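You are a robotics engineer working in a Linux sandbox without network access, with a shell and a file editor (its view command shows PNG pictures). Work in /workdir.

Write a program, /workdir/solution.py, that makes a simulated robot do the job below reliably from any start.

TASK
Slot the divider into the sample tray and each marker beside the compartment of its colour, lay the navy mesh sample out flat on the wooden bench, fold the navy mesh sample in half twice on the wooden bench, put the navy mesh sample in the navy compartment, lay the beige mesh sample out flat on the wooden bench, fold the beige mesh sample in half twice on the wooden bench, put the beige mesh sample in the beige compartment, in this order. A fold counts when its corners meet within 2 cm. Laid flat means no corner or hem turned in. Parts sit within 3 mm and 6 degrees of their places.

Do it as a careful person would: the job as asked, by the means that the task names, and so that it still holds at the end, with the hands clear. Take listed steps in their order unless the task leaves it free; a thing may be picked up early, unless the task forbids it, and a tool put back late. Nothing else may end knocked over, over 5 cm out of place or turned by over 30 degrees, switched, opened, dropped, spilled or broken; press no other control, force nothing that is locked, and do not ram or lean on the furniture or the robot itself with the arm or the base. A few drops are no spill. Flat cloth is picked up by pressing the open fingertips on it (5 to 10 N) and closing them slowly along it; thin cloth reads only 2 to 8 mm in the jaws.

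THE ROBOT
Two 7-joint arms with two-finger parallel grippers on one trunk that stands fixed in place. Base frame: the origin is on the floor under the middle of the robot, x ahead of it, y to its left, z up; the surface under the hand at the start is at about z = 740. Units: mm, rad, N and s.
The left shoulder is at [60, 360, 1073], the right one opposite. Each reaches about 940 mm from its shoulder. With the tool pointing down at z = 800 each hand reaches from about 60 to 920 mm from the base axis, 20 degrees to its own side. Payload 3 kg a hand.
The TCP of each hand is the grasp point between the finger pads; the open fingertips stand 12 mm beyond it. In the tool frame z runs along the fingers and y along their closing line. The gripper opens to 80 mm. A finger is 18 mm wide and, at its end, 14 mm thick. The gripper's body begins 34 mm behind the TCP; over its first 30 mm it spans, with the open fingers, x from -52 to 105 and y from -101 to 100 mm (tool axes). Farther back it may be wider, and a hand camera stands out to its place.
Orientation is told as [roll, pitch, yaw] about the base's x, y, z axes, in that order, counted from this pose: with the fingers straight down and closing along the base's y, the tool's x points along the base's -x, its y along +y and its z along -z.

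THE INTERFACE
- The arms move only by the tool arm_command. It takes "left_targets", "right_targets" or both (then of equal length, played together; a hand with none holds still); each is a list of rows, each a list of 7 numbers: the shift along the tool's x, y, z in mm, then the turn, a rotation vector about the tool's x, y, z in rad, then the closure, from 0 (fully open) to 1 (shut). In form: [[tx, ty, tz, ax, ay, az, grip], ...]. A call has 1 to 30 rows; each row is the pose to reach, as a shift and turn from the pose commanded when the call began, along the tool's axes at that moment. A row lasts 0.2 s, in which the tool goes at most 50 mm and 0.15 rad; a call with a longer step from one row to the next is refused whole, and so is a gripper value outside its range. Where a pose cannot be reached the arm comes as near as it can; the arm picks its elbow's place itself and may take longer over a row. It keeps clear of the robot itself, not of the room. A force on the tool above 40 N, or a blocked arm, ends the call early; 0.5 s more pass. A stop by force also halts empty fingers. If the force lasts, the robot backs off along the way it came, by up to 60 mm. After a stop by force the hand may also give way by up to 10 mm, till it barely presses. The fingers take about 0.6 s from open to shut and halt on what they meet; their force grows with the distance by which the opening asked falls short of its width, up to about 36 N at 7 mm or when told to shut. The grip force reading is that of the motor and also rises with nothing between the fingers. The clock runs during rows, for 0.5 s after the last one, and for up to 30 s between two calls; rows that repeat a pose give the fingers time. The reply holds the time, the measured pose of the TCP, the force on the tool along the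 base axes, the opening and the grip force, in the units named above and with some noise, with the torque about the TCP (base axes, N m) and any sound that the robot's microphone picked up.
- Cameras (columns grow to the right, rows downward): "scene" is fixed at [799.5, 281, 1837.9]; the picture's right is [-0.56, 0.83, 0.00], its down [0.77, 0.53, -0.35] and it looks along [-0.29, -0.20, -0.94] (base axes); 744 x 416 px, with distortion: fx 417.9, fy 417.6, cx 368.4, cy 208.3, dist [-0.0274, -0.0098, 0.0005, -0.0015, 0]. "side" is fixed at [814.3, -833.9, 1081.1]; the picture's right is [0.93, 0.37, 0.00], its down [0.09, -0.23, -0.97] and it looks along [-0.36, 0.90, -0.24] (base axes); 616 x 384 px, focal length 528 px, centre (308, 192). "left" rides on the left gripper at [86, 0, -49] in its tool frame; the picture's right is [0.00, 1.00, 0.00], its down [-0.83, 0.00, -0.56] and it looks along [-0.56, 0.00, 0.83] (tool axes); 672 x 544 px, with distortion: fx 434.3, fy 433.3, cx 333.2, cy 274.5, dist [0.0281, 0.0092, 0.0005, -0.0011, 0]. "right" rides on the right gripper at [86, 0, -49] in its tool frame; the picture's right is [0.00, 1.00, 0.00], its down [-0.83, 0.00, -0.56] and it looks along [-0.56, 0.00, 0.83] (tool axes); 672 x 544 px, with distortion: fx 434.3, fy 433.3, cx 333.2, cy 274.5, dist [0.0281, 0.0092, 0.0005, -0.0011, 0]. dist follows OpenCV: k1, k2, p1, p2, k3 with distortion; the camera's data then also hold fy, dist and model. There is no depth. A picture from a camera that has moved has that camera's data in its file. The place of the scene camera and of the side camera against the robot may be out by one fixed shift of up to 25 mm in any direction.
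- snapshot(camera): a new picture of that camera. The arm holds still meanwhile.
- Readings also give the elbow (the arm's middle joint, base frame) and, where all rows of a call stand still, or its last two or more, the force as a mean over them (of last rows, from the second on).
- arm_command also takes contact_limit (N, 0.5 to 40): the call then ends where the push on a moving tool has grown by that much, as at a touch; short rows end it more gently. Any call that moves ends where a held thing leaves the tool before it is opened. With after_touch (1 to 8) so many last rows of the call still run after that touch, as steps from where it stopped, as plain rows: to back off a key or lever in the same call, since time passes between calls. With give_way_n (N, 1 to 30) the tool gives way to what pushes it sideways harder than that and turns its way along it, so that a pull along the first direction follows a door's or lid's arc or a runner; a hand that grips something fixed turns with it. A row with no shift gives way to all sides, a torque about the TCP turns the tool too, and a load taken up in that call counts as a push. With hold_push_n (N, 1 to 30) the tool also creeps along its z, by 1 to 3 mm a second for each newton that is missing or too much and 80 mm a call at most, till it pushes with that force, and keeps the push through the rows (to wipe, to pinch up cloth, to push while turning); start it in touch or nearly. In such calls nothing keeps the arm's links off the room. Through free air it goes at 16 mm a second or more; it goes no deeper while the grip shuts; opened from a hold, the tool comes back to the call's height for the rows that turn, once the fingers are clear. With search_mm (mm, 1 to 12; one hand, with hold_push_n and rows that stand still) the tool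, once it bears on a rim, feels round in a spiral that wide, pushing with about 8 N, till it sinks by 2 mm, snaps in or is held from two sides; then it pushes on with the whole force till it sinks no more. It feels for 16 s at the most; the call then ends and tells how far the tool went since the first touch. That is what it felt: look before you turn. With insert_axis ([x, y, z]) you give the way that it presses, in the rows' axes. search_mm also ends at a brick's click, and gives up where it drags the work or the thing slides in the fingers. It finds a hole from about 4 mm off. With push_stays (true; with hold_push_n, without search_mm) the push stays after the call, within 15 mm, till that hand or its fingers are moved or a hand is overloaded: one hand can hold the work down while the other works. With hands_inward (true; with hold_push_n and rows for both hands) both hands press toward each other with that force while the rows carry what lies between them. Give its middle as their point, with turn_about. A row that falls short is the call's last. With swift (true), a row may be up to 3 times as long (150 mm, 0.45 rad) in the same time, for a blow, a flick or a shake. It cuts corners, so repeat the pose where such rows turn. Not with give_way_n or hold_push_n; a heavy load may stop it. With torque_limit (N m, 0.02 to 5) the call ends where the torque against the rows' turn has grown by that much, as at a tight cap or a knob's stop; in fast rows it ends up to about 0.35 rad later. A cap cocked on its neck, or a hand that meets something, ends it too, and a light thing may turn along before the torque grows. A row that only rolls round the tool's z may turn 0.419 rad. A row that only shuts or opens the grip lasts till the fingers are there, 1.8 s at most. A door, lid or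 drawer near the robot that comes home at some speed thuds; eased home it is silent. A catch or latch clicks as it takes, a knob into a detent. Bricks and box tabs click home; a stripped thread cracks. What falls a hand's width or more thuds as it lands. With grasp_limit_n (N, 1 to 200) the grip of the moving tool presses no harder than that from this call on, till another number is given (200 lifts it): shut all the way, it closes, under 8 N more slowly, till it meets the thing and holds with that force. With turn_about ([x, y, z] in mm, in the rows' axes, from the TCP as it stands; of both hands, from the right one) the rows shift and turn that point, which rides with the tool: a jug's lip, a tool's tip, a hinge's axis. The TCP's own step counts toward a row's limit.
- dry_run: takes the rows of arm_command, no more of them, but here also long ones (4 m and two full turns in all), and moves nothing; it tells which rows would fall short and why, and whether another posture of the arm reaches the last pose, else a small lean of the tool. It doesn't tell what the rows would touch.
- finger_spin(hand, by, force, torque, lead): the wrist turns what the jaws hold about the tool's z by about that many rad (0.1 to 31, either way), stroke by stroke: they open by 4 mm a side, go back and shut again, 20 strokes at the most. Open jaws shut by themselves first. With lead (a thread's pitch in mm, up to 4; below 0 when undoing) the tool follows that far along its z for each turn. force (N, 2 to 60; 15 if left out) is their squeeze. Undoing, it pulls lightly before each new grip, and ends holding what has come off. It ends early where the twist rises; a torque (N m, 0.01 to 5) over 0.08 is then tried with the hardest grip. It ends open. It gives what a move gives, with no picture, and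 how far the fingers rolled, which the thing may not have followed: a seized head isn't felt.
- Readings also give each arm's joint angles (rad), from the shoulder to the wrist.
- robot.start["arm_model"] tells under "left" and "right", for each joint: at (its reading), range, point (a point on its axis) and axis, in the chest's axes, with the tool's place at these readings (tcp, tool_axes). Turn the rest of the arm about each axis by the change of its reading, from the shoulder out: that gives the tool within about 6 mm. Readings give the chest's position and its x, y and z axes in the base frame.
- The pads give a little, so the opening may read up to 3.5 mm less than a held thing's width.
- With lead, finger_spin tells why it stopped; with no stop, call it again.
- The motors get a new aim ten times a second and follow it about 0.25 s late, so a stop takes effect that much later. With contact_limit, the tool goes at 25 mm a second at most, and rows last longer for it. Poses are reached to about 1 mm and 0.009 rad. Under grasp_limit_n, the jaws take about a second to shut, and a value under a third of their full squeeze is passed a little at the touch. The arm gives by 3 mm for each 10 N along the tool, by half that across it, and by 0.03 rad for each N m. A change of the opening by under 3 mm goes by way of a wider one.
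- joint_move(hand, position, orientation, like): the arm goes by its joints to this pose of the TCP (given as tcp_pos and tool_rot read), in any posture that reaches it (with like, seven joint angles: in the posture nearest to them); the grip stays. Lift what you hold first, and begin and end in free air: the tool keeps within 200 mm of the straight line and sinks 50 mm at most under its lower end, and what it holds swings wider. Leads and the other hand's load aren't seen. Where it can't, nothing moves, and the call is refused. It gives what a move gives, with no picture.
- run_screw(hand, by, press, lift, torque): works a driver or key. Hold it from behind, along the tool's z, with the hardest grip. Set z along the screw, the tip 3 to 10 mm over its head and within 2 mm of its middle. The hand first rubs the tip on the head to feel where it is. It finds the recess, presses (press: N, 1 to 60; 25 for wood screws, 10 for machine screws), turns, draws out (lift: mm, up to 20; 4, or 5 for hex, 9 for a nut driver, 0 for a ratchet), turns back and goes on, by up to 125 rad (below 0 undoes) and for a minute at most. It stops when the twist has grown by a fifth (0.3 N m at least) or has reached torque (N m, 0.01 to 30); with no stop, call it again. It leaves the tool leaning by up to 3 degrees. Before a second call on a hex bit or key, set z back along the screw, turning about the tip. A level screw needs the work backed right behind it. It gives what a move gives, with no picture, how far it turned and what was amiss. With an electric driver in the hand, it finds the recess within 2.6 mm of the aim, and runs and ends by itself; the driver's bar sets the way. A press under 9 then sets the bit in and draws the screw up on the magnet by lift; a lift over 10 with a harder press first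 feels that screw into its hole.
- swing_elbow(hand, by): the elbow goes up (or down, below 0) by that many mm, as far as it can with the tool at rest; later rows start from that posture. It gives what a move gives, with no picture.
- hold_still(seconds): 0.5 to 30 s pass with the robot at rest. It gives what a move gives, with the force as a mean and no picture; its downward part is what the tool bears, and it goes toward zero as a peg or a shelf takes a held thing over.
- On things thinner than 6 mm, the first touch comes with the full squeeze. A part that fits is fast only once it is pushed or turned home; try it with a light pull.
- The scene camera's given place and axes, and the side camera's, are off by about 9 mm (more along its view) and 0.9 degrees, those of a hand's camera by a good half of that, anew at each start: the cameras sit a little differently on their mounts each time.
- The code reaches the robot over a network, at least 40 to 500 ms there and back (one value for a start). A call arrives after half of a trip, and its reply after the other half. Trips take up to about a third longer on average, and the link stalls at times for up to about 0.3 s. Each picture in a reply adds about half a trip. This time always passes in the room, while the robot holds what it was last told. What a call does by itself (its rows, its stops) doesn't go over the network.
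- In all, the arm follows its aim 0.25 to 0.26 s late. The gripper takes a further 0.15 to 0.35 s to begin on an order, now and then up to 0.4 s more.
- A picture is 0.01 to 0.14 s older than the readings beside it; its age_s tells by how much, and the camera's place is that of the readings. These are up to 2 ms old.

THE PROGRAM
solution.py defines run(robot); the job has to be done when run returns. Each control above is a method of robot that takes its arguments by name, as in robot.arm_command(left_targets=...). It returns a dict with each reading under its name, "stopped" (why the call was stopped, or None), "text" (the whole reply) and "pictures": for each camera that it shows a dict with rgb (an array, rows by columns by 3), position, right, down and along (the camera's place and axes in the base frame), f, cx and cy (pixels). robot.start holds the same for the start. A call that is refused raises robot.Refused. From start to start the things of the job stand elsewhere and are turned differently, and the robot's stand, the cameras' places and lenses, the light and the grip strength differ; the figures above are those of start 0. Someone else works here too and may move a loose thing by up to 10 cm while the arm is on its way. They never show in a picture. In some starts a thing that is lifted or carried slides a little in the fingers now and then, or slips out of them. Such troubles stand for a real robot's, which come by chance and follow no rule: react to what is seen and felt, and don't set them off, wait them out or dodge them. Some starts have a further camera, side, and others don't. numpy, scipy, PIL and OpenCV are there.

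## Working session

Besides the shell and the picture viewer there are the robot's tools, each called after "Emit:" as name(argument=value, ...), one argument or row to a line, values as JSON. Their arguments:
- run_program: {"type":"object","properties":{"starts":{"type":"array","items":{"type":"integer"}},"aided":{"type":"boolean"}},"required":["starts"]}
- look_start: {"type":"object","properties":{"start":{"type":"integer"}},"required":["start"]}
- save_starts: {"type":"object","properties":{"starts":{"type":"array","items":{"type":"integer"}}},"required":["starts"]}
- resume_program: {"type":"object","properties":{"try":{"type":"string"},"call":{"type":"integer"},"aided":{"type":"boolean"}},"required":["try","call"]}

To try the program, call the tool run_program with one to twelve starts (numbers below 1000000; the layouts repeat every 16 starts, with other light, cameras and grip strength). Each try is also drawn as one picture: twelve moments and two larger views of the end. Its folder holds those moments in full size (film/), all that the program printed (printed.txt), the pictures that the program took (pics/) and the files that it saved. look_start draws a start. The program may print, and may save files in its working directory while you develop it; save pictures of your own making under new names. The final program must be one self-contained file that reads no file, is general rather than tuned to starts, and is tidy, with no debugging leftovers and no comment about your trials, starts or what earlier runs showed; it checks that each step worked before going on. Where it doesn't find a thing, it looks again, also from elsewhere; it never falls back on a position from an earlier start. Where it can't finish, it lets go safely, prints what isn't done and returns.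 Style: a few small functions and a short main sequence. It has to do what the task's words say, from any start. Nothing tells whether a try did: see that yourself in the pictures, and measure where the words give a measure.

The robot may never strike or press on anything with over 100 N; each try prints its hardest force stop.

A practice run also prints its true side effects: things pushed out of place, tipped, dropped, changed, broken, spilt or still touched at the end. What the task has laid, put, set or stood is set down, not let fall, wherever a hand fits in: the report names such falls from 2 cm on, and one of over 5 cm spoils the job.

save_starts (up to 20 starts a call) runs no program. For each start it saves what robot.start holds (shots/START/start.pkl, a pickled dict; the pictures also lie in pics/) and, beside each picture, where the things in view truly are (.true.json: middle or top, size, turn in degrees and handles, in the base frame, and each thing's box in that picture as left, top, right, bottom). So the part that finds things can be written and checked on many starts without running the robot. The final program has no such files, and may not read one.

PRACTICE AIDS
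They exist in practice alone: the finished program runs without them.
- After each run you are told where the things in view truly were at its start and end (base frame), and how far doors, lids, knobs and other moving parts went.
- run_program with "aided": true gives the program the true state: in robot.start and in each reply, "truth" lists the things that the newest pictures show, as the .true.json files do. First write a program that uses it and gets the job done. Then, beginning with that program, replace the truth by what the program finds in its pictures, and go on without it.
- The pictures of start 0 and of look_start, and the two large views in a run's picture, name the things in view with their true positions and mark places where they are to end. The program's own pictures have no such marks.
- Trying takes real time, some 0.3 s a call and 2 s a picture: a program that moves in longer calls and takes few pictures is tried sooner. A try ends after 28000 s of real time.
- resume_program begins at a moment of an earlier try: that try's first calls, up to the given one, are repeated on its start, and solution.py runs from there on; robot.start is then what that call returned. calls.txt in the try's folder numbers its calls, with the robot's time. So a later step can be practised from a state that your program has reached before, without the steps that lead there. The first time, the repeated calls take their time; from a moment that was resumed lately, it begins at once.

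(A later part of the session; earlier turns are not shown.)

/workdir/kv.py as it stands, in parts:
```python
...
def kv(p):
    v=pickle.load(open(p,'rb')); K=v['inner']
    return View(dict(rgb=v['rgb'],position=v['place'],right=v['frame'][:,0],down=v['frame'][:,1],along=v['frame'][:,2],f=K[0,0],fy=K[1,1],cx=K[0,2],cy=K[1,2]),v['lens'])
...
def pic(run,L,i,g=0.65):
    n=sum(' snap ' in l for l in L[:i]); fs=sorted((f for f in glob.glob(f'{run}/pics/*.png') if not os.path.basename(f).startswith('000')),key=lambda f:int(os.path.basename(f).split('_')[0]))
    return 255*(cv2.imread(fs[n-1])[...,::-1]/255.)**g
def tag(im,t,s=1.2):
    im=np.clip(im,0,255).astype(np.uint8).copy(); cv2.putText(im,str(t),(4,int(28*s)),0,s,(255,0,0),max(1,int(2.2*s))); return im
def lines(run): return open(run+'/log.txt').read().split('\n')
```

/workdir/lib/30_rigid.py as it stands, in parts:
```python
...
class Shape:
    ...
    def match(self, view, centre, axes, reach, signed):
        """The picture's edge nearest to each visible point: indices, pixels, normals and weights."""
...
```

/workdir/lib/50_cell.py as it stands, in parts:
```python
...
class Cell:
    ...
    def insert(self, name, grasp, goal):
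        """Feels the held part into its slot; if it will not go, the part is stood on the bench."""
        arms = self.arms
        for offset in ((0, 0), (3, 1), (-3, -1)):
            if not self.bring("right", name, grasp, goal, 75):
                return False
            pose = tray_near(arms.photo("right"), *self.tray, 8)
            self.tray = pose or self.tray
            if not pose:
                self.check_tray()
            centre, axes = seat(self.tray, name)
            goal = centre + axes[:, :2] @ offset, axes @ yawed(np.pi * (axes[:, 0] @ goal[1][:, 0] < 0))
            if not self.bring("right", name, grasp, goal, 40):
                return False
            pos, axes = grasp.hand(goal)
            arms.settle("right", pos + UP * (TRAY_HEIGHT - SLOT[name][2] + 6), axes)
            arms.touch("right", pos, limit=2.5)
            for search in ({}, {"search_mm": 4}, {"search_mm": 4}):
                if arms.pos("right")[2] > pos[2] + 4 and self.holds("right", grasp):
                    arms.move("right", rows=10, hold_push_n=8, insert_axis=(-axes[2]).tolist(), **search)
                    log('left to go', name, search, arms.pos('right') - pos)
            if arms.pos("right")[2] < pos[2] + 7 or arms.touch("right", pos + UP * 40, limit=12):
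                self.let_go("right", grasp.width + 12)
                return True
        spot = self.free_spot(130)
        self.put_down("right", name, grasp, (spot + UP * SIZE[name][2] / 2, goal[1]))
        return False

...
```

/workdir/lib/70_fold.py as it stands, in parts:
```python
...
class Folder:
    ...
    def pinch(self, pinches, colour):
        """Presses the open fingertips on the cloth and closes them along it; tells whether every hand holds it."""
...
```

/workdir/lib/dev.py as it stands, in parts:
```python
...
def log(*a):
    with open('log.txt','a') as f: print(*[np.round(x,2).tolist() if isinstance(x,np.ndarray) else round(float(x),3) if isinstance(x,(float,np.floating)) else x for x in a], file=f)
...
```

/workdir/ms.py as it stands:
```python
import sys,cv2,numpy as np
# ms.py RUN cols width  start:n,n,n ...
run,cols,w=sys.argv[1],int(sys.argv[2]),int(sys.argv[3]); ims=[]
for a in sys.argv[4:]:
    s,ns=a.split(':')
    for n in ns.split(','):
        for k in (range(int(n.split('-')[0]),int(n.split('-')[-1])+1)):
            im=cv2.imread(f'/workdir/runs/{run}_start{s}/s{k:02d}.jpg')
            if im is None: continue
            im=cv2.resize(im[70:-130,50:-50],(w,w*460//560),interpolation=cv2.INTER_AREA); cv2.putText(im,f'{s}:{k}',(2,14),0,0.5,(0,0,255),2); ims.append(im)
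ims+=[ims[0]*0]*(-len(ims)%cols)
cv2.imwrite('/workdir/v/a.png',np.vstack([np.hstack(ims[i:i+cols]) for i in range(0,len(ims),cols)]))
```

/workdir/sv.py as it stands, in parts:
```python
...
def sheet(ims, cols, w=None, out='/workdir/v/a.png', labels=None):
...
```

Emit:
run_program(
  starts=[0,2,3,4,5,6,7,9,10,12,14,15],
)

```text
start 0: the program crashed; ended at 1212 s after 623 calls; force stops 0; side effects: sample navy is still touched; picture: runs/033_start0/film.png
truly, at the start (base frame, mm): tray divider middle [813.0, 50.0, 767.0], turned -90.0 degrees; navy marker middle [784.0, -104.0, 752.0], turned -119.0 degrees; beige marker middle [712.0, 119.0, 766.0], turned -161.0 degrees; navy mesh sample middle [456.0, 407.0, 756.0]; wooden bench top [723.0, -160.0, 740.0], turned -90.0 degrees; navy compartment top [503.0, -269.0, 746.0], turned -90.0 degrees; beige mesh sample middle [768.0, 385.0, 757.0]; beige compartment top [703.0, -269.0, 746.0], turned -90.0 degrees; sample tray middle [603.0, -300.0, 755.0], turned -90.0 degrees; divider rest middle [783.0, 50.0, 749.0], turned -90.0 degrees
truly, at the end (base frame, mm): tray divider middle [603.0, -269.0, 764.0], turned 90.0 degrees; navy marker middle [504.0, -420.0, 777.0], turned -90.0 degrees; beige marker middle [704.0, -420.0, 777.0], turned 90.0 degrees; navy mesh sample middle [596.0, 104.0, 746.0]; wooden bench top [723.0, -160.0, 740.0], turned -90.0 degrees; navy compartment top [503.0, -269.0, 746.0], turned -90.0 degrees; beige mesh sample middle [758.0, 378.0, 756.0]; beige compartment top [703.0, -269.0, 746.0], turned -90.0 degrees; divider rest middle [787.0, 51.0, 749.0], turned -92.0 degrees; sample tray middle [603.0, -300.0, 755.0], turned -90.0 degrees
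dev time limit

start 2: the program crashed; ended at 1150 s after 748 calls; force stops 0; side effects: sample beige is still touched; picture: runs/033_start2/film.png
truly, at the start (base frame, mm): tray divider middle [770.0, 3.0, 767.0], turned -87.0 degrees; navy marker middle [647.0, -62.0, 761.0], turned 11.0 degrees; beige marker middle [587.0, 71.0, 761.0], turned -93.0 degrees; navy mesh sample middle [406.0, 357.0, 756.0]; wooden bench top [673.0, -210.0, 740.0], turned -90.0 degrees; navy compartment top [453.0, -319.0, 746.0], turned -90.0 degrees; beige mesh sample middle [731.0, 338.0, 757.0]; beige compartment top [653.0, -319.0, 746.0], turned -90.0 degrees; sample tray middle [553.0, -350.0, 755.0], turned -90.0 degrees; divider rest middle [740.0, 1.0, 749.0], turned -87.0 degrees
truly, at the end (base frame, mm): tray divider middle [553.0, -318.0, 764.0], turned -90.0 degrees; navy marker middle [453.0, -469.0, 777.0], turned 90.0 degrees; beige marker middle [653.0, -469.0, 777.0], turned -90.0 degrees; navy mesh sample middle [454.0, -260.0, 761.0]; wooden bench top [673.0, -210.0, 740.0], turned -90.0 degrees; navy compartment top [453.0, -318.0, 746.0], turned -90.0 degrees; beige mesh sample middle [522.0, 75.0, 748.0]; beige compartment top [653.0, -318.0, 746.0], turned -90.0 degrees; sample tray middle [553.0, -349.0, 755.0], turned -90.0 degrees; divider rest middle [755.0, -8.0, 749.0], turned -91.0 degrees
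truly, parts that move: light switch rocker turns from -7 (shut) to 7 (open) degrees: 7 at the start, 7 to 7 on the way, 7 at the end
dev time limit

start 3: the program ran to its end; ended at 742 s after 359 calls; force stops 0; side effects: none; picture: runs/033_start3/film.png
truly, at the start (base frame, mm): tray divider middle [763.0, -150.0, 767.0], turned -90.0 degrees; navy marker middle [633.0, -270.0, 761.0], turned 85.0 degrees; beige marker middle [690.0, -14.0, 767.0], turned -85.0 degrees; navy mesh sample middle [406.0, 206.0, 756.0]; wooden bench top [673.0, -360.0, 740.0], turned -90.0 degrees; navy compartment top [453.0, -469.0, 746.0], turned -90.0 degrees; beige mesh sample middle [732.0, 214.0, 756.0]; beige compartment top [653.0, -469.0, 746.0], turned -90.0 degrees; sample tray middle [553.0, -500.0, 755.0], turned -90.0 degrees; divider rest middle [733.0, -150.0, 749.0], turned -90.0 degrees
truly, at the end (base frame, mm): tray divider middle [556.0, -482.0, 764.0], turned -93.0 degrees; navy marker middle [425.0, -191.0, 747.0], turned 120.0 degrees; beige marker middle [691.0, -14.0, 767.0], turned -84.0 degrees; navy mesh sample middle [406.0, 206.0, 756.0]; wooden bench top [673.0, -360.0, 740.0], turned -90.0 degrees; navy compartment top [456.0, -477.0, 746.0], turned -93.0 degrees; beige mesh sample middle [732.0, 214.0, 756.0]; beige compartment top [655.0, -487.0, 746.0], turned -93.0 degrees; divider rest middle [734.0, -150.0, 749.0], turned -90.0 degrees; sample tray middle [554.0, -513.0, 755.0], turned -93.0 degrees

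start 4: the program crashed; ended at 1148 s after 659 calls; force stops 0; side effects: sample navy is still touched; picture: runs/033_start4/film.png
truly, at the start (base frame, mm): tray divider middle [813.0, 0.0, 767.0], turned -90.0 degrees; navy marker middle [742.0, -107.0, 770.0], turned -40.0 degrees; beige marker middle [674.0, 43.0, 761.0], turned 44.0 degrees; navy mesh sample middle [456.0, 357.0, 756.0]; wooden bench top [723.0, -210.0, 740.0], turned -90.0 degrees; navy compartment top [503.0, -319.0, 746.0], turned -90.0 degrees; beige mesh sample middle [779.0, 360.0, 756.0]; beige compartment top [703.0, -319.0, 746.0], turned -90.0 degrees; sample tray middle [603.0, -350.0, 755.0], turned -90.0 degrees; divider rest middle [783.0, 0.0, 749.0], turned -90.0 degrees
truly, at the end (base frame, mm): tray divider middle [602.0, -316.0, 764.0], turned -90.0 degrees; navy marker middle [503.0, -466.0, 777.0], turned -90.0 degrees; beige marker middle [703.0, -467.0, 777.0], turned 90.0 degrees; navy mesh sample middle [550.0, 111.0, 745.0]; wooden bench top [723.0, -210.0, 740.0], turned -90.0 degrees; navy compartment top [502.0, -316.0, 746.0], turned -90.0 degrees; beige mesh sample middle [779.0, 360.0, 756.0]; beige compartment top [702.0, -315.0, 746.0], turned -90.0 degrees; divider rest middle [788.0, 0.0, 749.0], turned -90.0 degrees; sample tray middle [602.0, -346.0, 755.0], turned -90.0 degrees
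dev time limit

start 5: the program crashed; ended at 1052 s after 612 calls; force stops 0; side effects: none; picture: runs/033_start5/film.png
truly, at the start (base frame, mm): tray divider middle [758.0, -1.0, 767.0], turned -94.0 degrees; navy marker middle [673.0, -82.0, 770.0], turned -8.0 degrees; beige marker middle [709.0, 122.0, 770.0], turned -82.0 degrees; navy mesh sample middle [406.0, 356.0, 756.0]; wooden bench top [673.0, -210.0, 740.0], turned -90.0 degrees; navy compartment top [453.0, -319.0, 746.0], turned -90.0 degrees; beige mesh sample middle [724.0, 351.0, 756.0]; beige compartment top [653.0, -319.0, 746.0], turned -90.0 degrees; sample tray middle [553.0, -350.0, 755.0], turned -90.0 degrees; divider rest middle [728.0, 1.0, 749.0], turned -94.0 degrees
truly, at the end (base frame, mm): tray divider middle [553.0, -317.0, 764.0], turned -90.0 degrees; navy marker middle [452.0, -468.0, 777.0], turned -90.0 degrees; beige marker middle [652.0, -469.0, 777.0], turned -90.0 degrees; navy mesh sample middle [391.0, 50.0, 745.0]; wooden bench top [673.0, -210.0, 740.0], turned -90.0 degrees; navy compartment top [453.0, -317.0, 746.0], turned -90.0 degrees; beige mesh sample middle [724.0, 351.0, 756.0]; beige compartment top [653.0, -318.0, 746.0], turned -90.0 degrees
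dev time limit

start 6: the program crashed; ended at 1297 s after 780 calls; force stops 0; side effects: none; picture: runs/033_start6/film.png
truly, at the start (base frame, mm): tray divider middle [763.0, -200.0, 767.0], turned -90.0 degrees; navy marker middle [624.0, -290.0, 761.0], turned 51.0 degrees; beige marker middle [718.0, -128.0, 770.0], turned 152.0 degrees; navy mesh sample middle [406.0, 157.0, 756.0]; wooden bench top [673.0, -410.0, 740.0], turned -90.0 degrees; navy compartment top [453.0, -519.0, 746.0], turned -90.0 degrees; beige mesh sample middle [755.0, 159.0, 756.0]; beige compartment top [653.0, -519.0, 746.0], turned -90.0 degrees; sample tray middle [553.0, -550.0, 755.0], turned -90.0 degrees; divider rest middle [733.0, -200.0, 749.0], turned -90.0 degrees
truly, at the end (base frame, mm): tray divider middle [553.0, -519.0, 764.0], turned -90.0 degrees; navy marker middle [453.0, -669.0, 777.0], turned 91.0 degrees; beige marker middle [653.0, -669.0, 777.0], turned 90.0 degrees; navy mesh sample middle [503.0, -80.0, 745.0]; wooden bench top [673.0, -410.0, 740.0], turned -90.0 degrees; navy compartment top [453.0, -518.0, 746.0], turned -90.0 degrees; beige mesh sample middle [755.0, 159.0, 756.0]; beige compartment top [653.0, -518.0, 746.0], turned -90.0 degrees; sample tray middle [553.0, -549.0, 755.0], turned -90.0 degrees; divider rest middle [733.0, -200.0, 749.0], turned -90.0 degrees
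dev time limit

start 7: the program ran to its end; ended at 942 s after 490 calls; force stops 1, the hardest at 40 N; side effects: none; picture: runs/033_start7/film.png
truly, at the start (base frame, mm): tray divider middle [813.0, -50.0, 767.0], turned -90.0 degrees; navy marker middle [665.0, -65.0, 761.0], turned -81.0 degrees; beige marker middle [718.0, 60.0, 767.0], turned 13.0 degrees; navy mesh sample middle [456.0, 307.0, 756.0]; wooden bench top [723.0, -260.0, 740.0], turned -90.0 degrees; navy compartment top [503.0, -369.0, 746.0], turned -90.0 degrees; beige mesh sample middle [761.0, 333.0, 756.0]; beige compartment top [703.0, -369.0, 746.0], turned -90.0 degrees; sample tray middle [603.0, -400.0, 755.0], turned -90.0 degrees; divider rest middle [783.0, -50.0, 749.0], turned -90.0 degrees
truly, at the end (base frame, mm): tray divider middle [606.0, -367.0, 764.0], turned -89.0 degrees; navy marker middle [507.0, -520.0, 777.0], turned -90.0 degrees; beige marker middle [707.0, -518.0, 777.0], turned 91.0 degrees; navy mesh sample middle [506.0, 25.0, 748.0]; wooden bench top [723.0, -260.0, 740.0], turned -90.0 degrees; navy compartment top [506.0, -369.0, 746.0], turned -89.0 degrees; beige mesh sample middle [761.0, 333.0, 756.0]; beige compartment top [706.0, -367.0, 746.0], turned -89.0 degrees; sample tray middle [606.0, -399.0, 755.0], turned -89.0 degrees; divider rest middle [786.0, -51.0, 749.0], turned -90.0 degrees

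start 9: the program ran to its end; ended at 699 s after 372 calls; force stops 0; side effects: none; picture: runs/033_start9/film.png
truly, at the start (base frame, mm): tray divider middle [820.0, -66.0, 767.0], turned -92.0 degrees; navy marker middle [777.0, -88.0, 770.0], turned -153.0 degrees; beige marker middle [731.0, -18.0, 768.0], turned -178.0 degrees; navy mesh sample middle [456.0, 307.0, 756.0]; wooden bench top [723.0, -260.0, 740.0], turned -90.0 degrees; navy compartment top [503.0, -369.0, 746.0], turned -90.0 degrees; beige mesh sample middle [757.0, 314.0, 756.0]; beige compartment top [703.0, -369.0, 746.0], turned -90.0 degrees; sample tray middle [603.0, -400.0, 755.0], turned -90.0 degrees; divider rest middle [790.0, -65.0, 749.0], turned -92.0 degrees
truly, at the end (base frame, mm): tray divider middle [598.0, -374.0, 764.0], turned -90.0 degrees; navy marker middle [499.0, -525.0, 777.0], turned -90.0 degrees; beige marker middle [699.0, -526.0, 783.0], turned -89.0 degrees; navy mesh sample middle [456.0, 307.0, 756.0]; wooden bench top [723.0, -260.0, 740.0], turned -90.0 degrees; navy compartment top [498.0, -374.0, 746.0], turned -90.0 degrees; beige mesh sample middle [757.0, 314.0, 756.0]; beige compartment top [698.0, -373.0, 746.0], turned -90.0 degrees; sample tray middle [598.0, -405.0, 755.0], turned -90.0 degrees

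start 10: the program crashed; ended at 1171 s after 669 calls; force stops 0; side effects: none; picture: runs/033_start10/film.png
truly, at the start (base frame, mm): tray divider middle [767.0, -9.0, 767.0], turned -92.0 degrees; navy marker middle [713.0, -119.0, 770.0], turned 28.0 degrees; beige marker middle [620.0, 33.0, 761.0], turned 4.0 degrees; navy mesh sample middle [406.0, 357.0, 756.0]; wooden bench top [673.0, -210.0, 740.0], turned -90.0 degrees; navy compartment top [453.0, -319.0, 746.0], turned -90.0 degrees; beige mesh sample middle [712.0, 360.0, 756.0]; beige compartment top [653.0, -319.0, 746.0], turned -90.0 degrees; sample tray middle [553.0, -350.0, 755.0], turned -90.0 degrees; divider rest middle [737.0, -8.0, 749.0], turned -92.0 degrees
truly, at the end (base frame, mm): tray divider middle [549.0, -319.0, 764.0], turned -90.0 degrees; navy marker middle [450.0, -471.0, 777.0], turned 90.0 degrees; beige marker middle [650.0, -468.0, 777.0], turned 90.0 degrees; navy mesh sample middle [623.0, 47.0, 751.0]; wooden bench top [673.0, -210.0, 740.0], turned -90.0 degrees; navy compartment top [449.0, -319.0, 746.0], turned -90.0 degrees; beige mesh sample middle [713.0, 359.0, 756.0]; beige compartment top [649.0, -318.0, 746.0], turned -90.0 degrees
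dev time limit

start 12: the program crashed; ended at 1093 s after 576 calls; force stops 0; side effects: none; picture: runs/033_start12/film.png
truly, at the start (base frame, mm): tray divider middle [865.0, -23.0, 767.0], turned -94.0 degrees; navy marker middle [814.0, -89.0, 770.0], turned 162.0 degrees; beige marker middle [769.0, 72.0, 765.0], turned 142.0 degrees; navy mesh sample middle [506.0, 357.0, 756.0]; wooden bench top [773.0, -210.0, 740.0], turned -90.0 degrees; navy compartment top [553.0, -319.0, 746.0], turned -90.0 degrees; beige mesh sample middle [851.0, 387.0, 756.0]; beige compartment top [753.0, -319.0, 746.0], turned -90.0 degrees; sample tray middle [653.0, -350.0, 755.0], turned -90.0 degrees; divider rest middle [835.0, -21.0, 749.0], turned -94.0 degrees
truly, at the end (base frame, mm): tray divider middle [661.0, -319.0, 764.0], turned -95.0 degrees; navy marker middle [552.0, -469.0, 777.0], turned 89.0 degrees; beige marker middle [752.0, -470.0, 777.0], turned 89.0 degrees; navy mesh sample middle [572.0, 48.0, 742.0]; wooden bench top [773.0, -210.0, 740.0], turned -90.0 degrees; navy compartment top [553.0, -317.0, 746.0], turned -91.0 degrees; beige mesh sample middle [851.0, 387.0, 756.0]; beige compartment top [753.0, -319.0, 746.0], turned -91.0 degrees; sample tray middle [653.0, -349.0, 755.0], turned -91.0 degrees; divider rest middle [845.0, -20.0, 749.0], turned -97.0 degrees
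dev time limit

start 14: the program crashed; ended at 1087 s after 677 calls; force stops 0; side effects: sample navy is still touched; picture: runs/033_start14/film.png
truly, at the start (base frame, mm): tray divider middle [813.0, -50.0, 767.0], turned -90.0 degrees; navy marker middle [682.0, -184.0, 761.0], turned 118.0 degrees; beige marker middle [674.0, -34.0, 761.0], turned -106.0 degrees; navy mesh sample middle [456.0, 307.0, 756.0]; wooden bench top [723.0, -260.0, 740.0], turned -90.0 degrees; navy compartment top [503.0, -369.0, 746.0], turned -90.0 degrees; beige mesh sample middle [766.0, 289.0, 756.0]; beige compartment top [703.0, -369.0, 746.0], turned -90.0 degrees; sample tray middle [603.0, -400.0, 755.0], turned -90.0 degrees; divider rest middle [783.0, -50.0, 749.0], turned -90.0 degrees
truly, at the end (base frame, mm): tray divider middle [603.0, -369.0, 764.0], turned -90.0 degrees; navy marker middle [503.0, -521.0, 777.0], turned 90.0 degrees; beige marker middle [703.0, -520.0, 777.0], turned -90.0 degrees; navy mesh sample middle [536.0, 1.0, 751.0]; wooden bench top [723.0, -260.0, 740.0], turned -90.0 degrees; navy compartment top [503.0, -370.0, 746.0], turned -90.0 degrees; beige mesh sample middle [504.0, 118.0, 751.0]; beige compartment top [703.0, -369.0, 746.0], turned -90.0 degrees; divider rest middle [783.0, -50.0, 749.0], turned -90.0 degrees; sample tray middle [603.0, -400.0, 755.0], turned -90.0 degrees
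dev time limit

start 15: the program crashed; ended at 1268 s after 664 calls; force stops 0; side effects: sample beige is still touched; picture: runs/033_start15/film.png
truly, at the start (base frame, mm): tray divider middle [821.0, -83.0, 767.0], turned -101.0 degrees; navy marker middle [765.0, -91.0, 770.0], turned 102.0 degrees; beige marker middle [747.0, 95.0, 761.0], turned -148.0 degrees; navy mesh sample middle [456.0, 307.0, 756.0]; wooden bench top [723.0, -260.0, 740.0], turned -90.0 degrees; navy compartment top [503.0, -369.0, 746.0], turned -90.0 degrees; beige mesh sample middle [791.0, 328.0, 756.0]; beige compartment top [703.0, -369.0, 746.0], turned -90.0 degrees; sample tray middle [603.0, -400.0, 755.0], turned -90.0 degrees; divider rest middle [792.0, -77.0, 749.0], turned -101.0 degrees
truly, at the end (base frame, mm): tray divider middle [602.0, -364.0, 764.0], turned -91.0 degrees; navy marker middle [499.0, -512.0, 777.0], turned 89.0 degrees; beige marker middle [699.0, -517.0, 777.0], turned -92.0 degrees; navy mesh sample middle [499.0, -345.0, 758.0]; wooden bench top [723.0, -260.0, 740.0], turned -90.0 degrees; navy compartment top [502.0, -362.0, 746.0], turned -91.0 degrees; beige mesh sample middle [516.0, 6.0, 742.0]; beige compartment top [702.0, -366.0, 746.0], turned -91.0 degrees; sample tray middle [601.0, -395.0, 755.0], turned -91.0 degrees; divider rest middle [792.0, -77.0, 749.0], turned -101.0 degrees
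dev time limit
```

```bash
cd /workdir; for s in 2 15 14 0 4; do echo "== $s"; grep -v "^  #" runs/033_start$s/log.txt | sed -n '/rigid done/,$p' | grep -E "^(rigid|lay|offset|nudged|STRIP|STACK|STOWED|FAIL|TROU|gathered|P |fold2|taut)" | sed -E 's/\.0\b//g; s/([0-9])\.[0-9]+/\1/g; s/beyond/b/; s/offset/o/; s/, /,/g' | cut -c1-60 | tr '\n' '|'; echo; done
```

```text
== 2
rigid done 384|P True corner|lay wide 0|taut False 211 212|lay wide 0|taut False 262 261|lay hem 1|lay wide 0|lay wide 0|taut True 285 292|lay hem -1|taut True 259 276|taut True 251 260|o 2 s14 b [9,5] exp [14,6] hump 18 z 9 7|nudged [-8,5]|o 2 s15 b [3,6] exp [-5,2] hump 5 z 8 5|nudged [5,5]|o 2 s16 b [4,6] exp [0,2] hump 4 z 8 6|o 2 s17 b [4,6] exp [-1,12] hump 2 z 7 6|STRIP 7 6 1623|gathered 3 7|fold2 2|o 4 s20 b [18,46] exp [21,47] hump 16 z 14 10|STACK 149 1781|lay hem 1|taut True 184 225|lay wide 0|taut True 285 360|lay hem -1|taut True 196 202|lay hem 1|taut True 221 276|taut True 260 290|o 2 s27 b [7,7] exp [12,3] hump 8 z 7 6|nudged [-7,7]|o 2 s28 b [5,6] exp [-3,0] hump 5 z 8 7|nudged [-6,6]|o 2 s29 b [5,5] exp [1,-0] hump 4 z 9 8|o 2 s30 b [5,5] exp [5,18] hump 3 z 11 8|nudged [-5,-5]|o 2 s31 b [5,6] exp [-0,1] hump 4 z 11 7|nudged [-5,-6]|o 2 s32 b [5,7] exp [0,1] hump 3 z 9 7|STRIP 6 8 2870|gathered 3 7|fold2 2|o 4 s35 b [20,37] exp [20,36] hump 11 z 12 10|STACK 42 3084|gathered 4 15|o 5 s37 b [9,23] exp [5,25] hump 13 z 16 21|STOWED 3240|P False 50|lay drag 0|
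== 15
rigid done 499|P False 75|lay wide 0|taut False 206 211|lay wide 0|taut True 248 312|lay hem -1|taut True 260 274|taut True 260 283|o 2 s05 b [10,6] exp [3,10] hump 7 z 8 7|nudged [-10,6]|o 2 s06 b [11,6] exp [2,1] hump 5 z 7 6|nudged [-10,7]|o 2 s07 b [10,7] exp [1,2] hump 5 z 8 7|o 2 s08 b [4,4] exp [-1,10] hump 2 z 5 6|STRIP 12 5 1412|fold2 10|o 4 s10 b [17,12] exp [16,4] hump 2 z 15 15|nudged [-17,-11]|o 4 s11 b [16,13] exp [-0,2] hump 2 z 13 13|nudged [-17,-12]|o 4 s12 b [15,13] exp [-1,1] hump 1 z 12 13|STACK 19 1718|gathered 9 15|o 5 s14 b [14,18] exp [13,12] hump 1 z 16 20|STOWED 1912|P True corner|lay drag 0|lay hem -1|taut True 247 265|taut True 246 259|o 2 s18 b [5,7] exp [3,7] hump 6 z 7 6|nudged [-4,7]|o 2 s19 b [5,7] exp [-1,1] hump 4 z 8 7|nudged [-5,7]|o 2 s20 b [5,8] exp [1,1] hump 3 z 8 7|o 2 s21 b [5,5] exp [3,16] hump 3 z 6 5|nudged [-5,-5]|o 2 s22 b [6,5] exp [1,2] hump 3 z 7 6|nudged [-6,-5]|o 2 s23 b [6,6] exp [1,1] hump 2 z 7 7|STRIP 9 8 2594|gathered 7 7|fold2 2|o 4 s26 b [19,38] exp [19,40] hump 15 z 10 9|STACK 142 2822|lay hem 1|taut True 179 232|lay hem -1|taut True 210 275|
== 14
rigid done 410|P True corner|lay wide 0|taut True 207 350|lay wide 0|taut True 279 292|lay hem -1|taut True 262 275|taut True 257 276|FAIL1|taut True 260 276|o 2 s08 b [8,5] exp [9,-2] hump 6 z 8 8|nudged [-8,5]|o 2 s09 b [6,4] exp [-1,0] hump 5 z 5 5|nudged [-6,4]|o 2 s10 b [5,6] exp [-1,3] hump 4 z 8 7|o 2 s11 b [4,18] exp [3,24] hump 4 z 5 6|nudged [-4,-18]|o 2 s12 b [5,17] exp [0,-1] hump 3 z 5 6|nudged [-4,-17]|o 2 s13 b [5,16] exp [-0,2] hump 3 z 7 7|STRIP 7 17 1553|gathered 3 6|fold2 2|o 4 s16 b [8,43] exp [7,44] hump 10 z 13 11|STACK 44 1705|gathered 0 15|FAIL3|lay hem -1|lay hem 1|taut True 174 179|lay wide 0|lay wide 0|lay hem -1|lay hem -1|taut True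 192 346|lay hem -1|taut True 222 230|lay hem 1|taut True 245 262|lay hem -1|lay hem -1|lay hem 1|
== 0
rigid done 785|P False corner|lay wide 0|taut False 205 205|lay wide 0|taut True 243 321|lay hem -1|lay hem -1|taut True 219 275|taut True 247 276|o 2 s07 b [9,6] exp [6,6] hump 4 z 8 7|nudged [-9,6]|o 2 s08 b [9,7] exp [1,1] hump 3 z 7 7|nudged [-10,6]|o 2 s09 b [10,8] exp [1,2] hump 3 z 7 7|o 2 s10 b [4,3] exp [-8,18] hump 15 z 20 8|STRIP 12 105 1882|lay hem -1|taut True 253 261|lay hem 1|taut True 261 274|lay hem 1|taut True 248 263|lay hem 1|taut True 256 263|lay hem 1|taut True 255 264|lay hem 1|taut True 254 265|lay hem 1|
== 4
rigid done 461|P True corner|lay wide 0|taut True 206 342|lay wide 0|taut True 259 292|FAIL1|lay hem -1|taut True 244 262|taut True 258 276|o 2 s07 b [12,5] exp [12,10] hump 26 z 5 8|nudged [-12,6]|o 2 s08 b [14,6] exp [-1,1] hump 3 z 9 8|nudged [-14,7]|o 2 s09 b [12,6] exp [-2,-0] hump 2 z 9 9|o 2 s10 b [3,21] exp [-3,24] hump 7 z 7 8|nudged [2,-21]|o 2 s11 b [5,18] exp [2,-1] hump 4 z 6 6|nudged [-6,-18]|o 2 s12 b [4,18] exp [-1,1] hump 4 z 7 7|STRIP 13 18 1483|gathered 0 6|FAIL2|lay hem 1|taut True 259 265|lay hem 1|taut True 257 263|lay hem -1|taut True 264 277|lay hem 1|taut True 259 262|lay hem -1|taut True 251 261|lay hem 1|taut True 257 263|lay hem -1|taut True 254 260|taut True 260 292|o 2 s21 b [2,10] exp [7,10] hump 13 z 11 10|nudged [-3,10]|o 2 s22 b [8,8] exp [6,-2] hump 6 z 10 9|nudged [-8,8]|o 2 s23 b [7,7] exp [0,-0] hump 5 z 9 9|o 2 s24 b [3,7] exp [2,22] hump 3 z 7 5|nudged [-2,-7]|o 2 s25 b [5,9] exp [2,3] hump 3 z 8 7|
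```

```bash
cd /workdir && for s in 5 6 7 10 12; do echo "== $s"; grep -v "^  #" runs/033_start$s/log.txt | sed -n '/rigid done/,$p' | grep -E "^(rigid|lay|offset|STRIP|STACK|STOWED|FAIL|TROU|gathered|fold2|taut|refused)" | sed -E 's/\.0\b//g; s/([0-9])\.[0-9]+/\1/g; s/beyond/b/; s/offset/o/; s/, /,/g; s/lay //; s/taut True/t/' | cut -c1-45 | tr '\n' '|'; echo; done; python3 - <<'E'
import re,collections
for s in (15,5):
    L=open(f'/workdir/runs/033_start{s}/log.txt').read().split('rigid done')[1].split('\n'); T=collections.Counter(); N=collections.Counter()
    for l in L:
        m=re.match(r'  #\d+ (\w+) (\d+)s',l)
        if m: T[m[1]]+=int(m[2]); N[m[1]]+=1
        elif ' snap ' in l: N['snap']+=1
    print(dict(T),dict(N))
E
```

```text
== 5
rigid done 389|wide 0|t 216 354|wide 0|t 251 250|hem -1|t 250 261|t 257 276|o 2 s06 b [3,5] exp [6,-2] hump 9 z 6 5|o 2 s07 b [2,17] exp [-3,17] hump 5 z 6 7|o 2 s08 b [3,16] exp [-1,-0] hump 3 z 7 7|o 2 s09 b [4,16] exp [1,2] hump 3 z 5 6|STRIP 6 16 1233|gathered 7 7|fold2 2|o 4 s12 b [4,16] exp [3,16] hump 3 z 5 6|o 4 s13 b [4,16] exp [1,1] hump 3 z 7 7|o 4 s14 b [5,17] exp [1,2] hump 2 z 7 7|STACK 17 1507|gathered 0 15|FAIL3|hem 1|t 259 276|hem -1|t 258 263|hem 1|t 257 262|hem -1|t 256 268|hem 1|t 260 277|hem -1|t 258 263|hem 1|t 255 262|hem -1|t 257 262|
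== 6
rigid done 1073|wide 0|t 205 338|wide 0|t 231 234|hem -1|t 261 275|t 252 260|o 2 s07 b [7,8] exp [4,7] hump 3 z 8 8|o 2 s08 b [8,8] exp [1,1] hump 3 z 8 6|o 2 s09 b [5,8] exp [-3,2] hump 2 z 9 9|o 2 s10 b [5,6] exp [-1,18] hump 17 z 13 8|o 2 s11 b [6,7] exp [1,1] hump 3 z 8 6|o 2 s12 b [5,5] exp [-1,-1] hump 3 z 8 6|STRIP 9 7 2055|fold2 4|o 4 s14 b [37,10] exp [37,16] hump 31 z 14 12|o 4 s15 b [37,14] exp [1,5] hump 33 z 14 13|o 4 s16 b [39,15] exp [1,1] hump 32 z 13 11|STACK 141 2293|hem 1|t 180 221|wide 0|t 222 320|wide 0|t 318 415|hem -1|t 252 260|t 258 274|o 2 s23 b [12,7] exp [10,6] hump 4 z 8 7|
== 7
rigid done 418|wide 0|t 206 342|wide 0|t 248 262|wide 0|t 271 275|hem 1|t 200 199|drag 0|wide 0|wide 0|t 224 228|hem 1|hem 1|wide 0|t 227 250|wide 0|wide 0|t 219 234|hem -1|taut False 258 253|drag 0|TROUBLE the navy sample would not lie flat|
== 10
rigid done 455|wide 0|t 240 366|hem -1|t 242 277|t 252 259|o 2 s05 b [4,4] exp [4,5] hump 4 z 6 6|o 2 s06 b [5,8] exp [7,6] hump 6 z 8 7|o 2 s07 b [5,9] exp [0,2] hump 3 z 7 6|o 2 s08 b [6,9] exp [0,2] hump 3 z 7 6|STRIP 6 10 1169|gathered 2 7|FAIL2|hem -1|t 258 275|t 254 276|o 2 s11 b [4,5] exp [4,3] hump 5 z 9 8|o 2 s12 b [5,12] exp [6,10] hump 2 z 7 7|o 2 s13 b [5,12] exp [1,0] hump 3 z 7 7|o 2 s14 b [5,11] exp [0,1] hump 2 z 7 6|STRIP 6 12 1724|gathered 2 7|fold2 2|o 4 s17 b [14,36] exp [15,39] hump 9 z 12 11|o 4 s18 b [14,32] exp [1,-4] hump 10 z 11 13|o 4 s19 b [15,30] exp [1,-1] hump 10 z 12 12|STACK 33 2059|gathered 0 45|FAIL3|wide 0|hem 1|t 180 229|wide 0|t 267 344|wide 0|wide 0|wide 0|t 204 328|wide 0|t 279 383|
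== 12
rigid done 446|wide 0|t 239 364|hem -1|t 251 278|t 256 263|o 2 s05 b [5,5] exp [7,9] hump 6 z 7 7|o 2 s06 b [5,5] exp [1,0] hump 4 z 8 8|o 2 s07 b [4,5] exp [0,1] hump 4 z 5 6|o 2 s08 b [5,4] exp [-2,7] hump 16 z 4 7|STRIP 6 106 1154|hem 1|t 258 261|hem -1|t 258 261|hem 1|t 261 278|hem -1|t 251 261|hem 1|t 256 264|hem 1|t 253 257|hem 1|t 252 253|hem 1|t 246 249|hem 1|t 260 264|wide 0|t 336 347|hem -1|t 258 275|
{'arm_c': 2082, 'joint': 355, 'hold_': 62} {'arm_c': 289, 'joint': 88, 'hold_': 35, 'snap': 116}
{'arm_c': 2323, 'joint': 329, 'hold_': 36} {'arm_c': 264, 'joint': 88, 'hold_': 27, 'snap': 99}
```

```bash
cd /workdir && python3 ms.py 033 8 125 0:1-4,11-14 5:1-8 10:1-8 12:1-8 6:1-8 && echo ok
```

```text
ok
```

View /workdir/v/a.png

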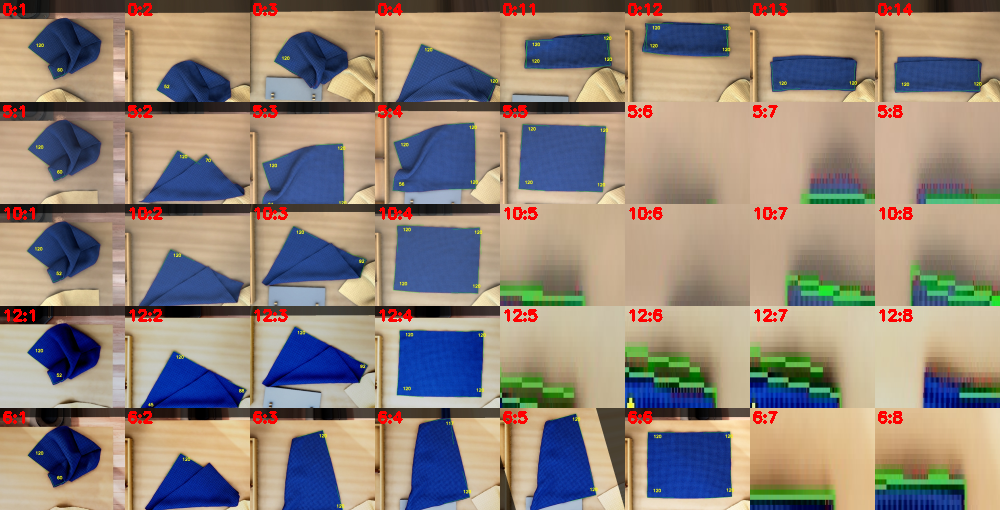

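```bash
cd /workdir && python3 - <<'E'
exec(open('/workdir/kv.py').read())
ims=[]
for s in (2,15,14,4,5,10):
    r=f'runs/033_start{s}'; L=lines(r)
    for i,l in enumerate(L):
        if l.startswith('gathered') and len(ims)<15:
            ims.append(tag(pic(r,L,i)[230:500,170:500],f"{s} {l.split()[1]} z{float(l.split()[2]):.0f}",1))
sheet(ims,5,190); print('ok',len(ims))
E
```

```text
ok 13
```

View /workdir/v/a.png

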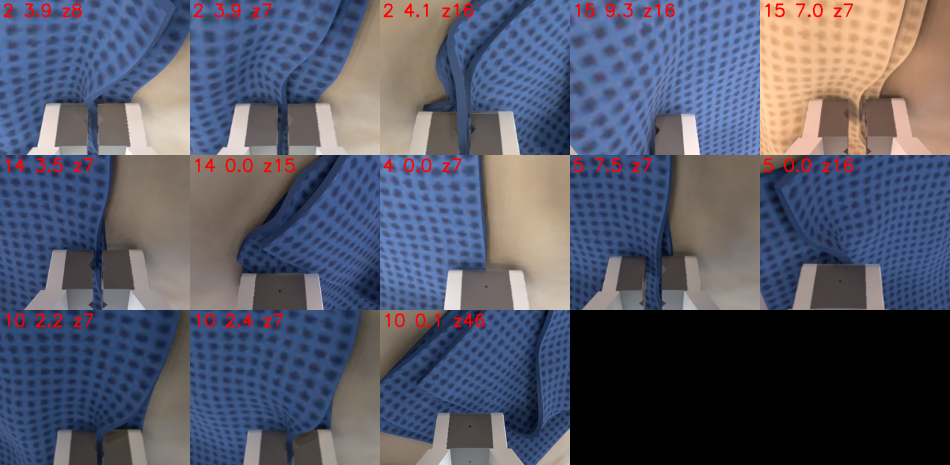

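```bash
cd /workdir
for s in 3 9 12; do echo "== $s"; grep -v "^  #" runs/033_start$s/log.txt | sed -n '1,/rigid done/p' | grep -E "^(plan|left to|pressed|rearr|CAUGHT|TROU|refused|found)" | sed -E 's/\.0\b//g; s/([0-9]\.[0-9])[0-9]+/\1/g; s/, /,/g; s/left to go/go/; s/\{.search_mm.: 4\}/S/' | awk '{ if ($1=="found") print $1,$2,$3,$4; else if ($1=="plan") print $1,$2,$3; else print}' | cut -c1-60 | head -48 | tr '\n' '|'; echo; done; grep -h "^pinched" runs/033_start{0,4,5,12}/log.txt | cut -d']' -f1 | cut -c10- | tr -d ' ' | tr '\n' ' '
```

```text
== 3
found divider [764.8,-150.3,765.9] [0,0,1]|found navy [634.1,-270.5,761.9] [-0.0,-0,1]|found beige [690.5,-14,767.7] [-0.2,-0,0.9]|plan divider [45,0,9]|go divider {} [-0.2,-0.0,-1.6]|pressed divider 0.2 794.2 740|pressed divider 0.1 794.1 740|found beige [647.9,-271.7,748.5] [-0,-1,-0]|found navy [634.5,-270.4,762.2] [-0,-0,1]|plan navy [0,0,12]|go navy {} [0.3,-0.0,10.3]|go navy S [-0.7,2.2,9.6]|go navy S [-0.6,2.8,9.3]|go navy {} [-0.7,1.0,9.2]|go navy S [-0.2,0.7,8.8]|go navy S [0.1,0.8,8.7]|go navy {} [0.0,-0.2,22.4]|go navy S [-3.6,-0.4,20.1]|go navy S [-7.7,-0.3,12.6]|found navy [395.6,-177.7,761.4] [0,-0,1]|plan navy [0,0,12]|found navy [373.0,-127.1,746.3] [0,-1,0]|rearrange navy [0,-7,-0] [0,1,0] 0 [0,-1,0]|found navy [454.6,-212.8,746.4] [-0,-1,0]|rearrange navy [0,-7,-0] [0,1,0] 0 [-0,-1,0]|found navy [396.4,-111.4,746.4] [-0,-1,0]|rearrange navy [0,-7,-0] [0,1,0] 0 [-0,-1,0]|found navy [446.5,-222.2,746.7] [-0,-1,-0]|rearrange navy [0,-7,-0] [0,1,0] 0 [-0,-1,-0]|found navy [405.2,-112.1,746.1] [-0,-1,-0]|rearrange navy [0,-7,-0] [0,1,0] 0 [-0,-1,-0]|found navy [439.7,-186.5,746.5] [0,-1,0]|rearrange navy [0,-7,-0] [0,1,0] 0 [0,-1,0]|found navy [385.3,-80.1,746.7] [-0,-1,-0]|rearrange navy [0,-7,-0] [0,1,0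] 0 [-0,-1,-0]|TROUBLE the navy marker would not go into its slot|
== 9
found divider [822.1,-66.3,765.9] [0,0,1]|found navy [778.6,-88.6,770.0] [0,0,1]|found beige [731.9,-18,766.7] [0.3,-0.0,0.9]|plan divider [-45,0,9]|found divider [822.6,-69.9,768.0] [-0,-0,1]|found navy [779.2,-89.3,770.9] [0,0,1]|found beige [732.5,-19.0,767.0] [0.3,-0.0,0.9]|plan divider [-60,0,9]|go divider {} [-0.7,1.6,11.8]|go divider S [-2.8,0.5,-0.7]|pressed divider 0.2 794.2 740|pressed divider 0.3 794.3 740|found navy [779.7,-89.0,770.7] [-0,-0,1]|found beige [732.7,-18.2,766.7] [0.3,-0,0.9]|plan navy [0,0,12]|go navy {} [0.1,0.4,13.7]|go navy S [-0.8,-3.3,3.6]|pressed navy 9.8 819.8 740|found navy [501.9,-529.5,782.7] [-0.3,-0.0,0.9]|plan navy [0,0,12]|found navy [516.2,-684.9,762.8] [-1,-0,0]|rearrange navy [-16,-0,13] [0.5,0,-0.8] 0 [0,0,1]|found navy [469.7,-76.8,761.6] [-0,-0,1]|plan navy [0,0,12]|go navy {} [0.1,-0.1,13.4]|go navy S [-0.4,-1.2,0.4]|pressed navy 0.1 810.1 740|found beige [732.6,-18.2,766.3] [0.2,-0.0,0.9]|plan beige [0,0,12]|go beige {} [-0.4,0.0,10.8]|go beige S [-3.4,-1.2,1.8]|pressed beige 11 821 740|found beige [700.2,-527.0,781.7] [0.2,-0.0,0.9]|pressed beige 11.4 821.4 740|found beige [700.0,-526.8,782.2] [0.2,-0,0.9]|pressed beige 11.1 821.1 740|found beige [700.3,-527.0,782.0] [0.2,-0.0,0.9]|pressed beige 11.3 821.3 740|found beige [700,-526.8,782.4] [0.2,-0,0.9]|pressed beige 11.7 821.7 740|found beige [700.4,-526.9,781.8] [0.2,-0,0.9]|pressed beige 11.4 821.4 740|found beige [700.3,-526.8,782.1] [0.2,-0.0,0.9]|pressed beige 11.3 821.3 740|found beige [700.0,-526.9,782.0] [0.2,0,0.9]|pressed beige 11.5 821.5 740|found beige [700.2,-526.9,781.8] [0.2,-0,0.9]|pressed beige 11.6 821.6 740|
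== 12
found divider [865.3,-22.0,765.8] [-0,0,1]|found navy [813.3,-88.8,770.9] [-0,-0,1]|plan divider [-45,0,13]|go divider {} [1.0,-0.5,4.8]|go divider S [3.4,-0.8,-2.2]|pressed divider 0.1 794.1 740|pressed divider 0.1 794.1 740|found navy [819.3,-88.8,770.6] [-0,0,1]|found beige [774.0,73.0,760.7] [-0,-0,1]|plan navy [0,0,12]|go navy {} [-0.4,-0.8,9.6]|go navy S [0.3,-1.8,0.4]|pressed navy 0.3 810.3 740|found beige [774.0,72.9,760.2] [-0,-0,1]|plan beige [0,0,12]|go beige {} [0.4,0.4,12.2]|go beige S [-0.6,-1.7,-1]|pressed beige 0.2 810.2 740|
5.6,7.2 4.6,7.8 0.0,4.3 4.2,4.2 4.3,4.2 8.9,10.7 8.9,7.4 8.9,8.5 8.4,8.6 8.8,8.1 8.7,8.3 8.4,9.0 5.9,5.3 4.7,3.8 4.8,0.0 8.5,6.5 7.8,4.5 14.7,8.9 10.3,9.2 8.5,4.6 10.4,9.1 8.1,3.9 10.2,8.6 8.0,5.1 4.5,4.3 4.8,4.8 7.2,8.7 4.0,5.2 4.3,4.0 5.6,4.5 7.9,8.4 8.7,9.0 8.7,7.9 8.4,7.1 8.9,9.0 8.8,8.9 7.2,8.0 6.8,4.4 4.2,6.3 6.5,6.8 9.8,13.7 8.7,6.8 9.5,7.2 8.2,5.4 10.3,12.7 9.9,13.5 9.5,10.9 9.1,8.1 9.6,9.6 4.6,4.1 4.2,4.9 
```

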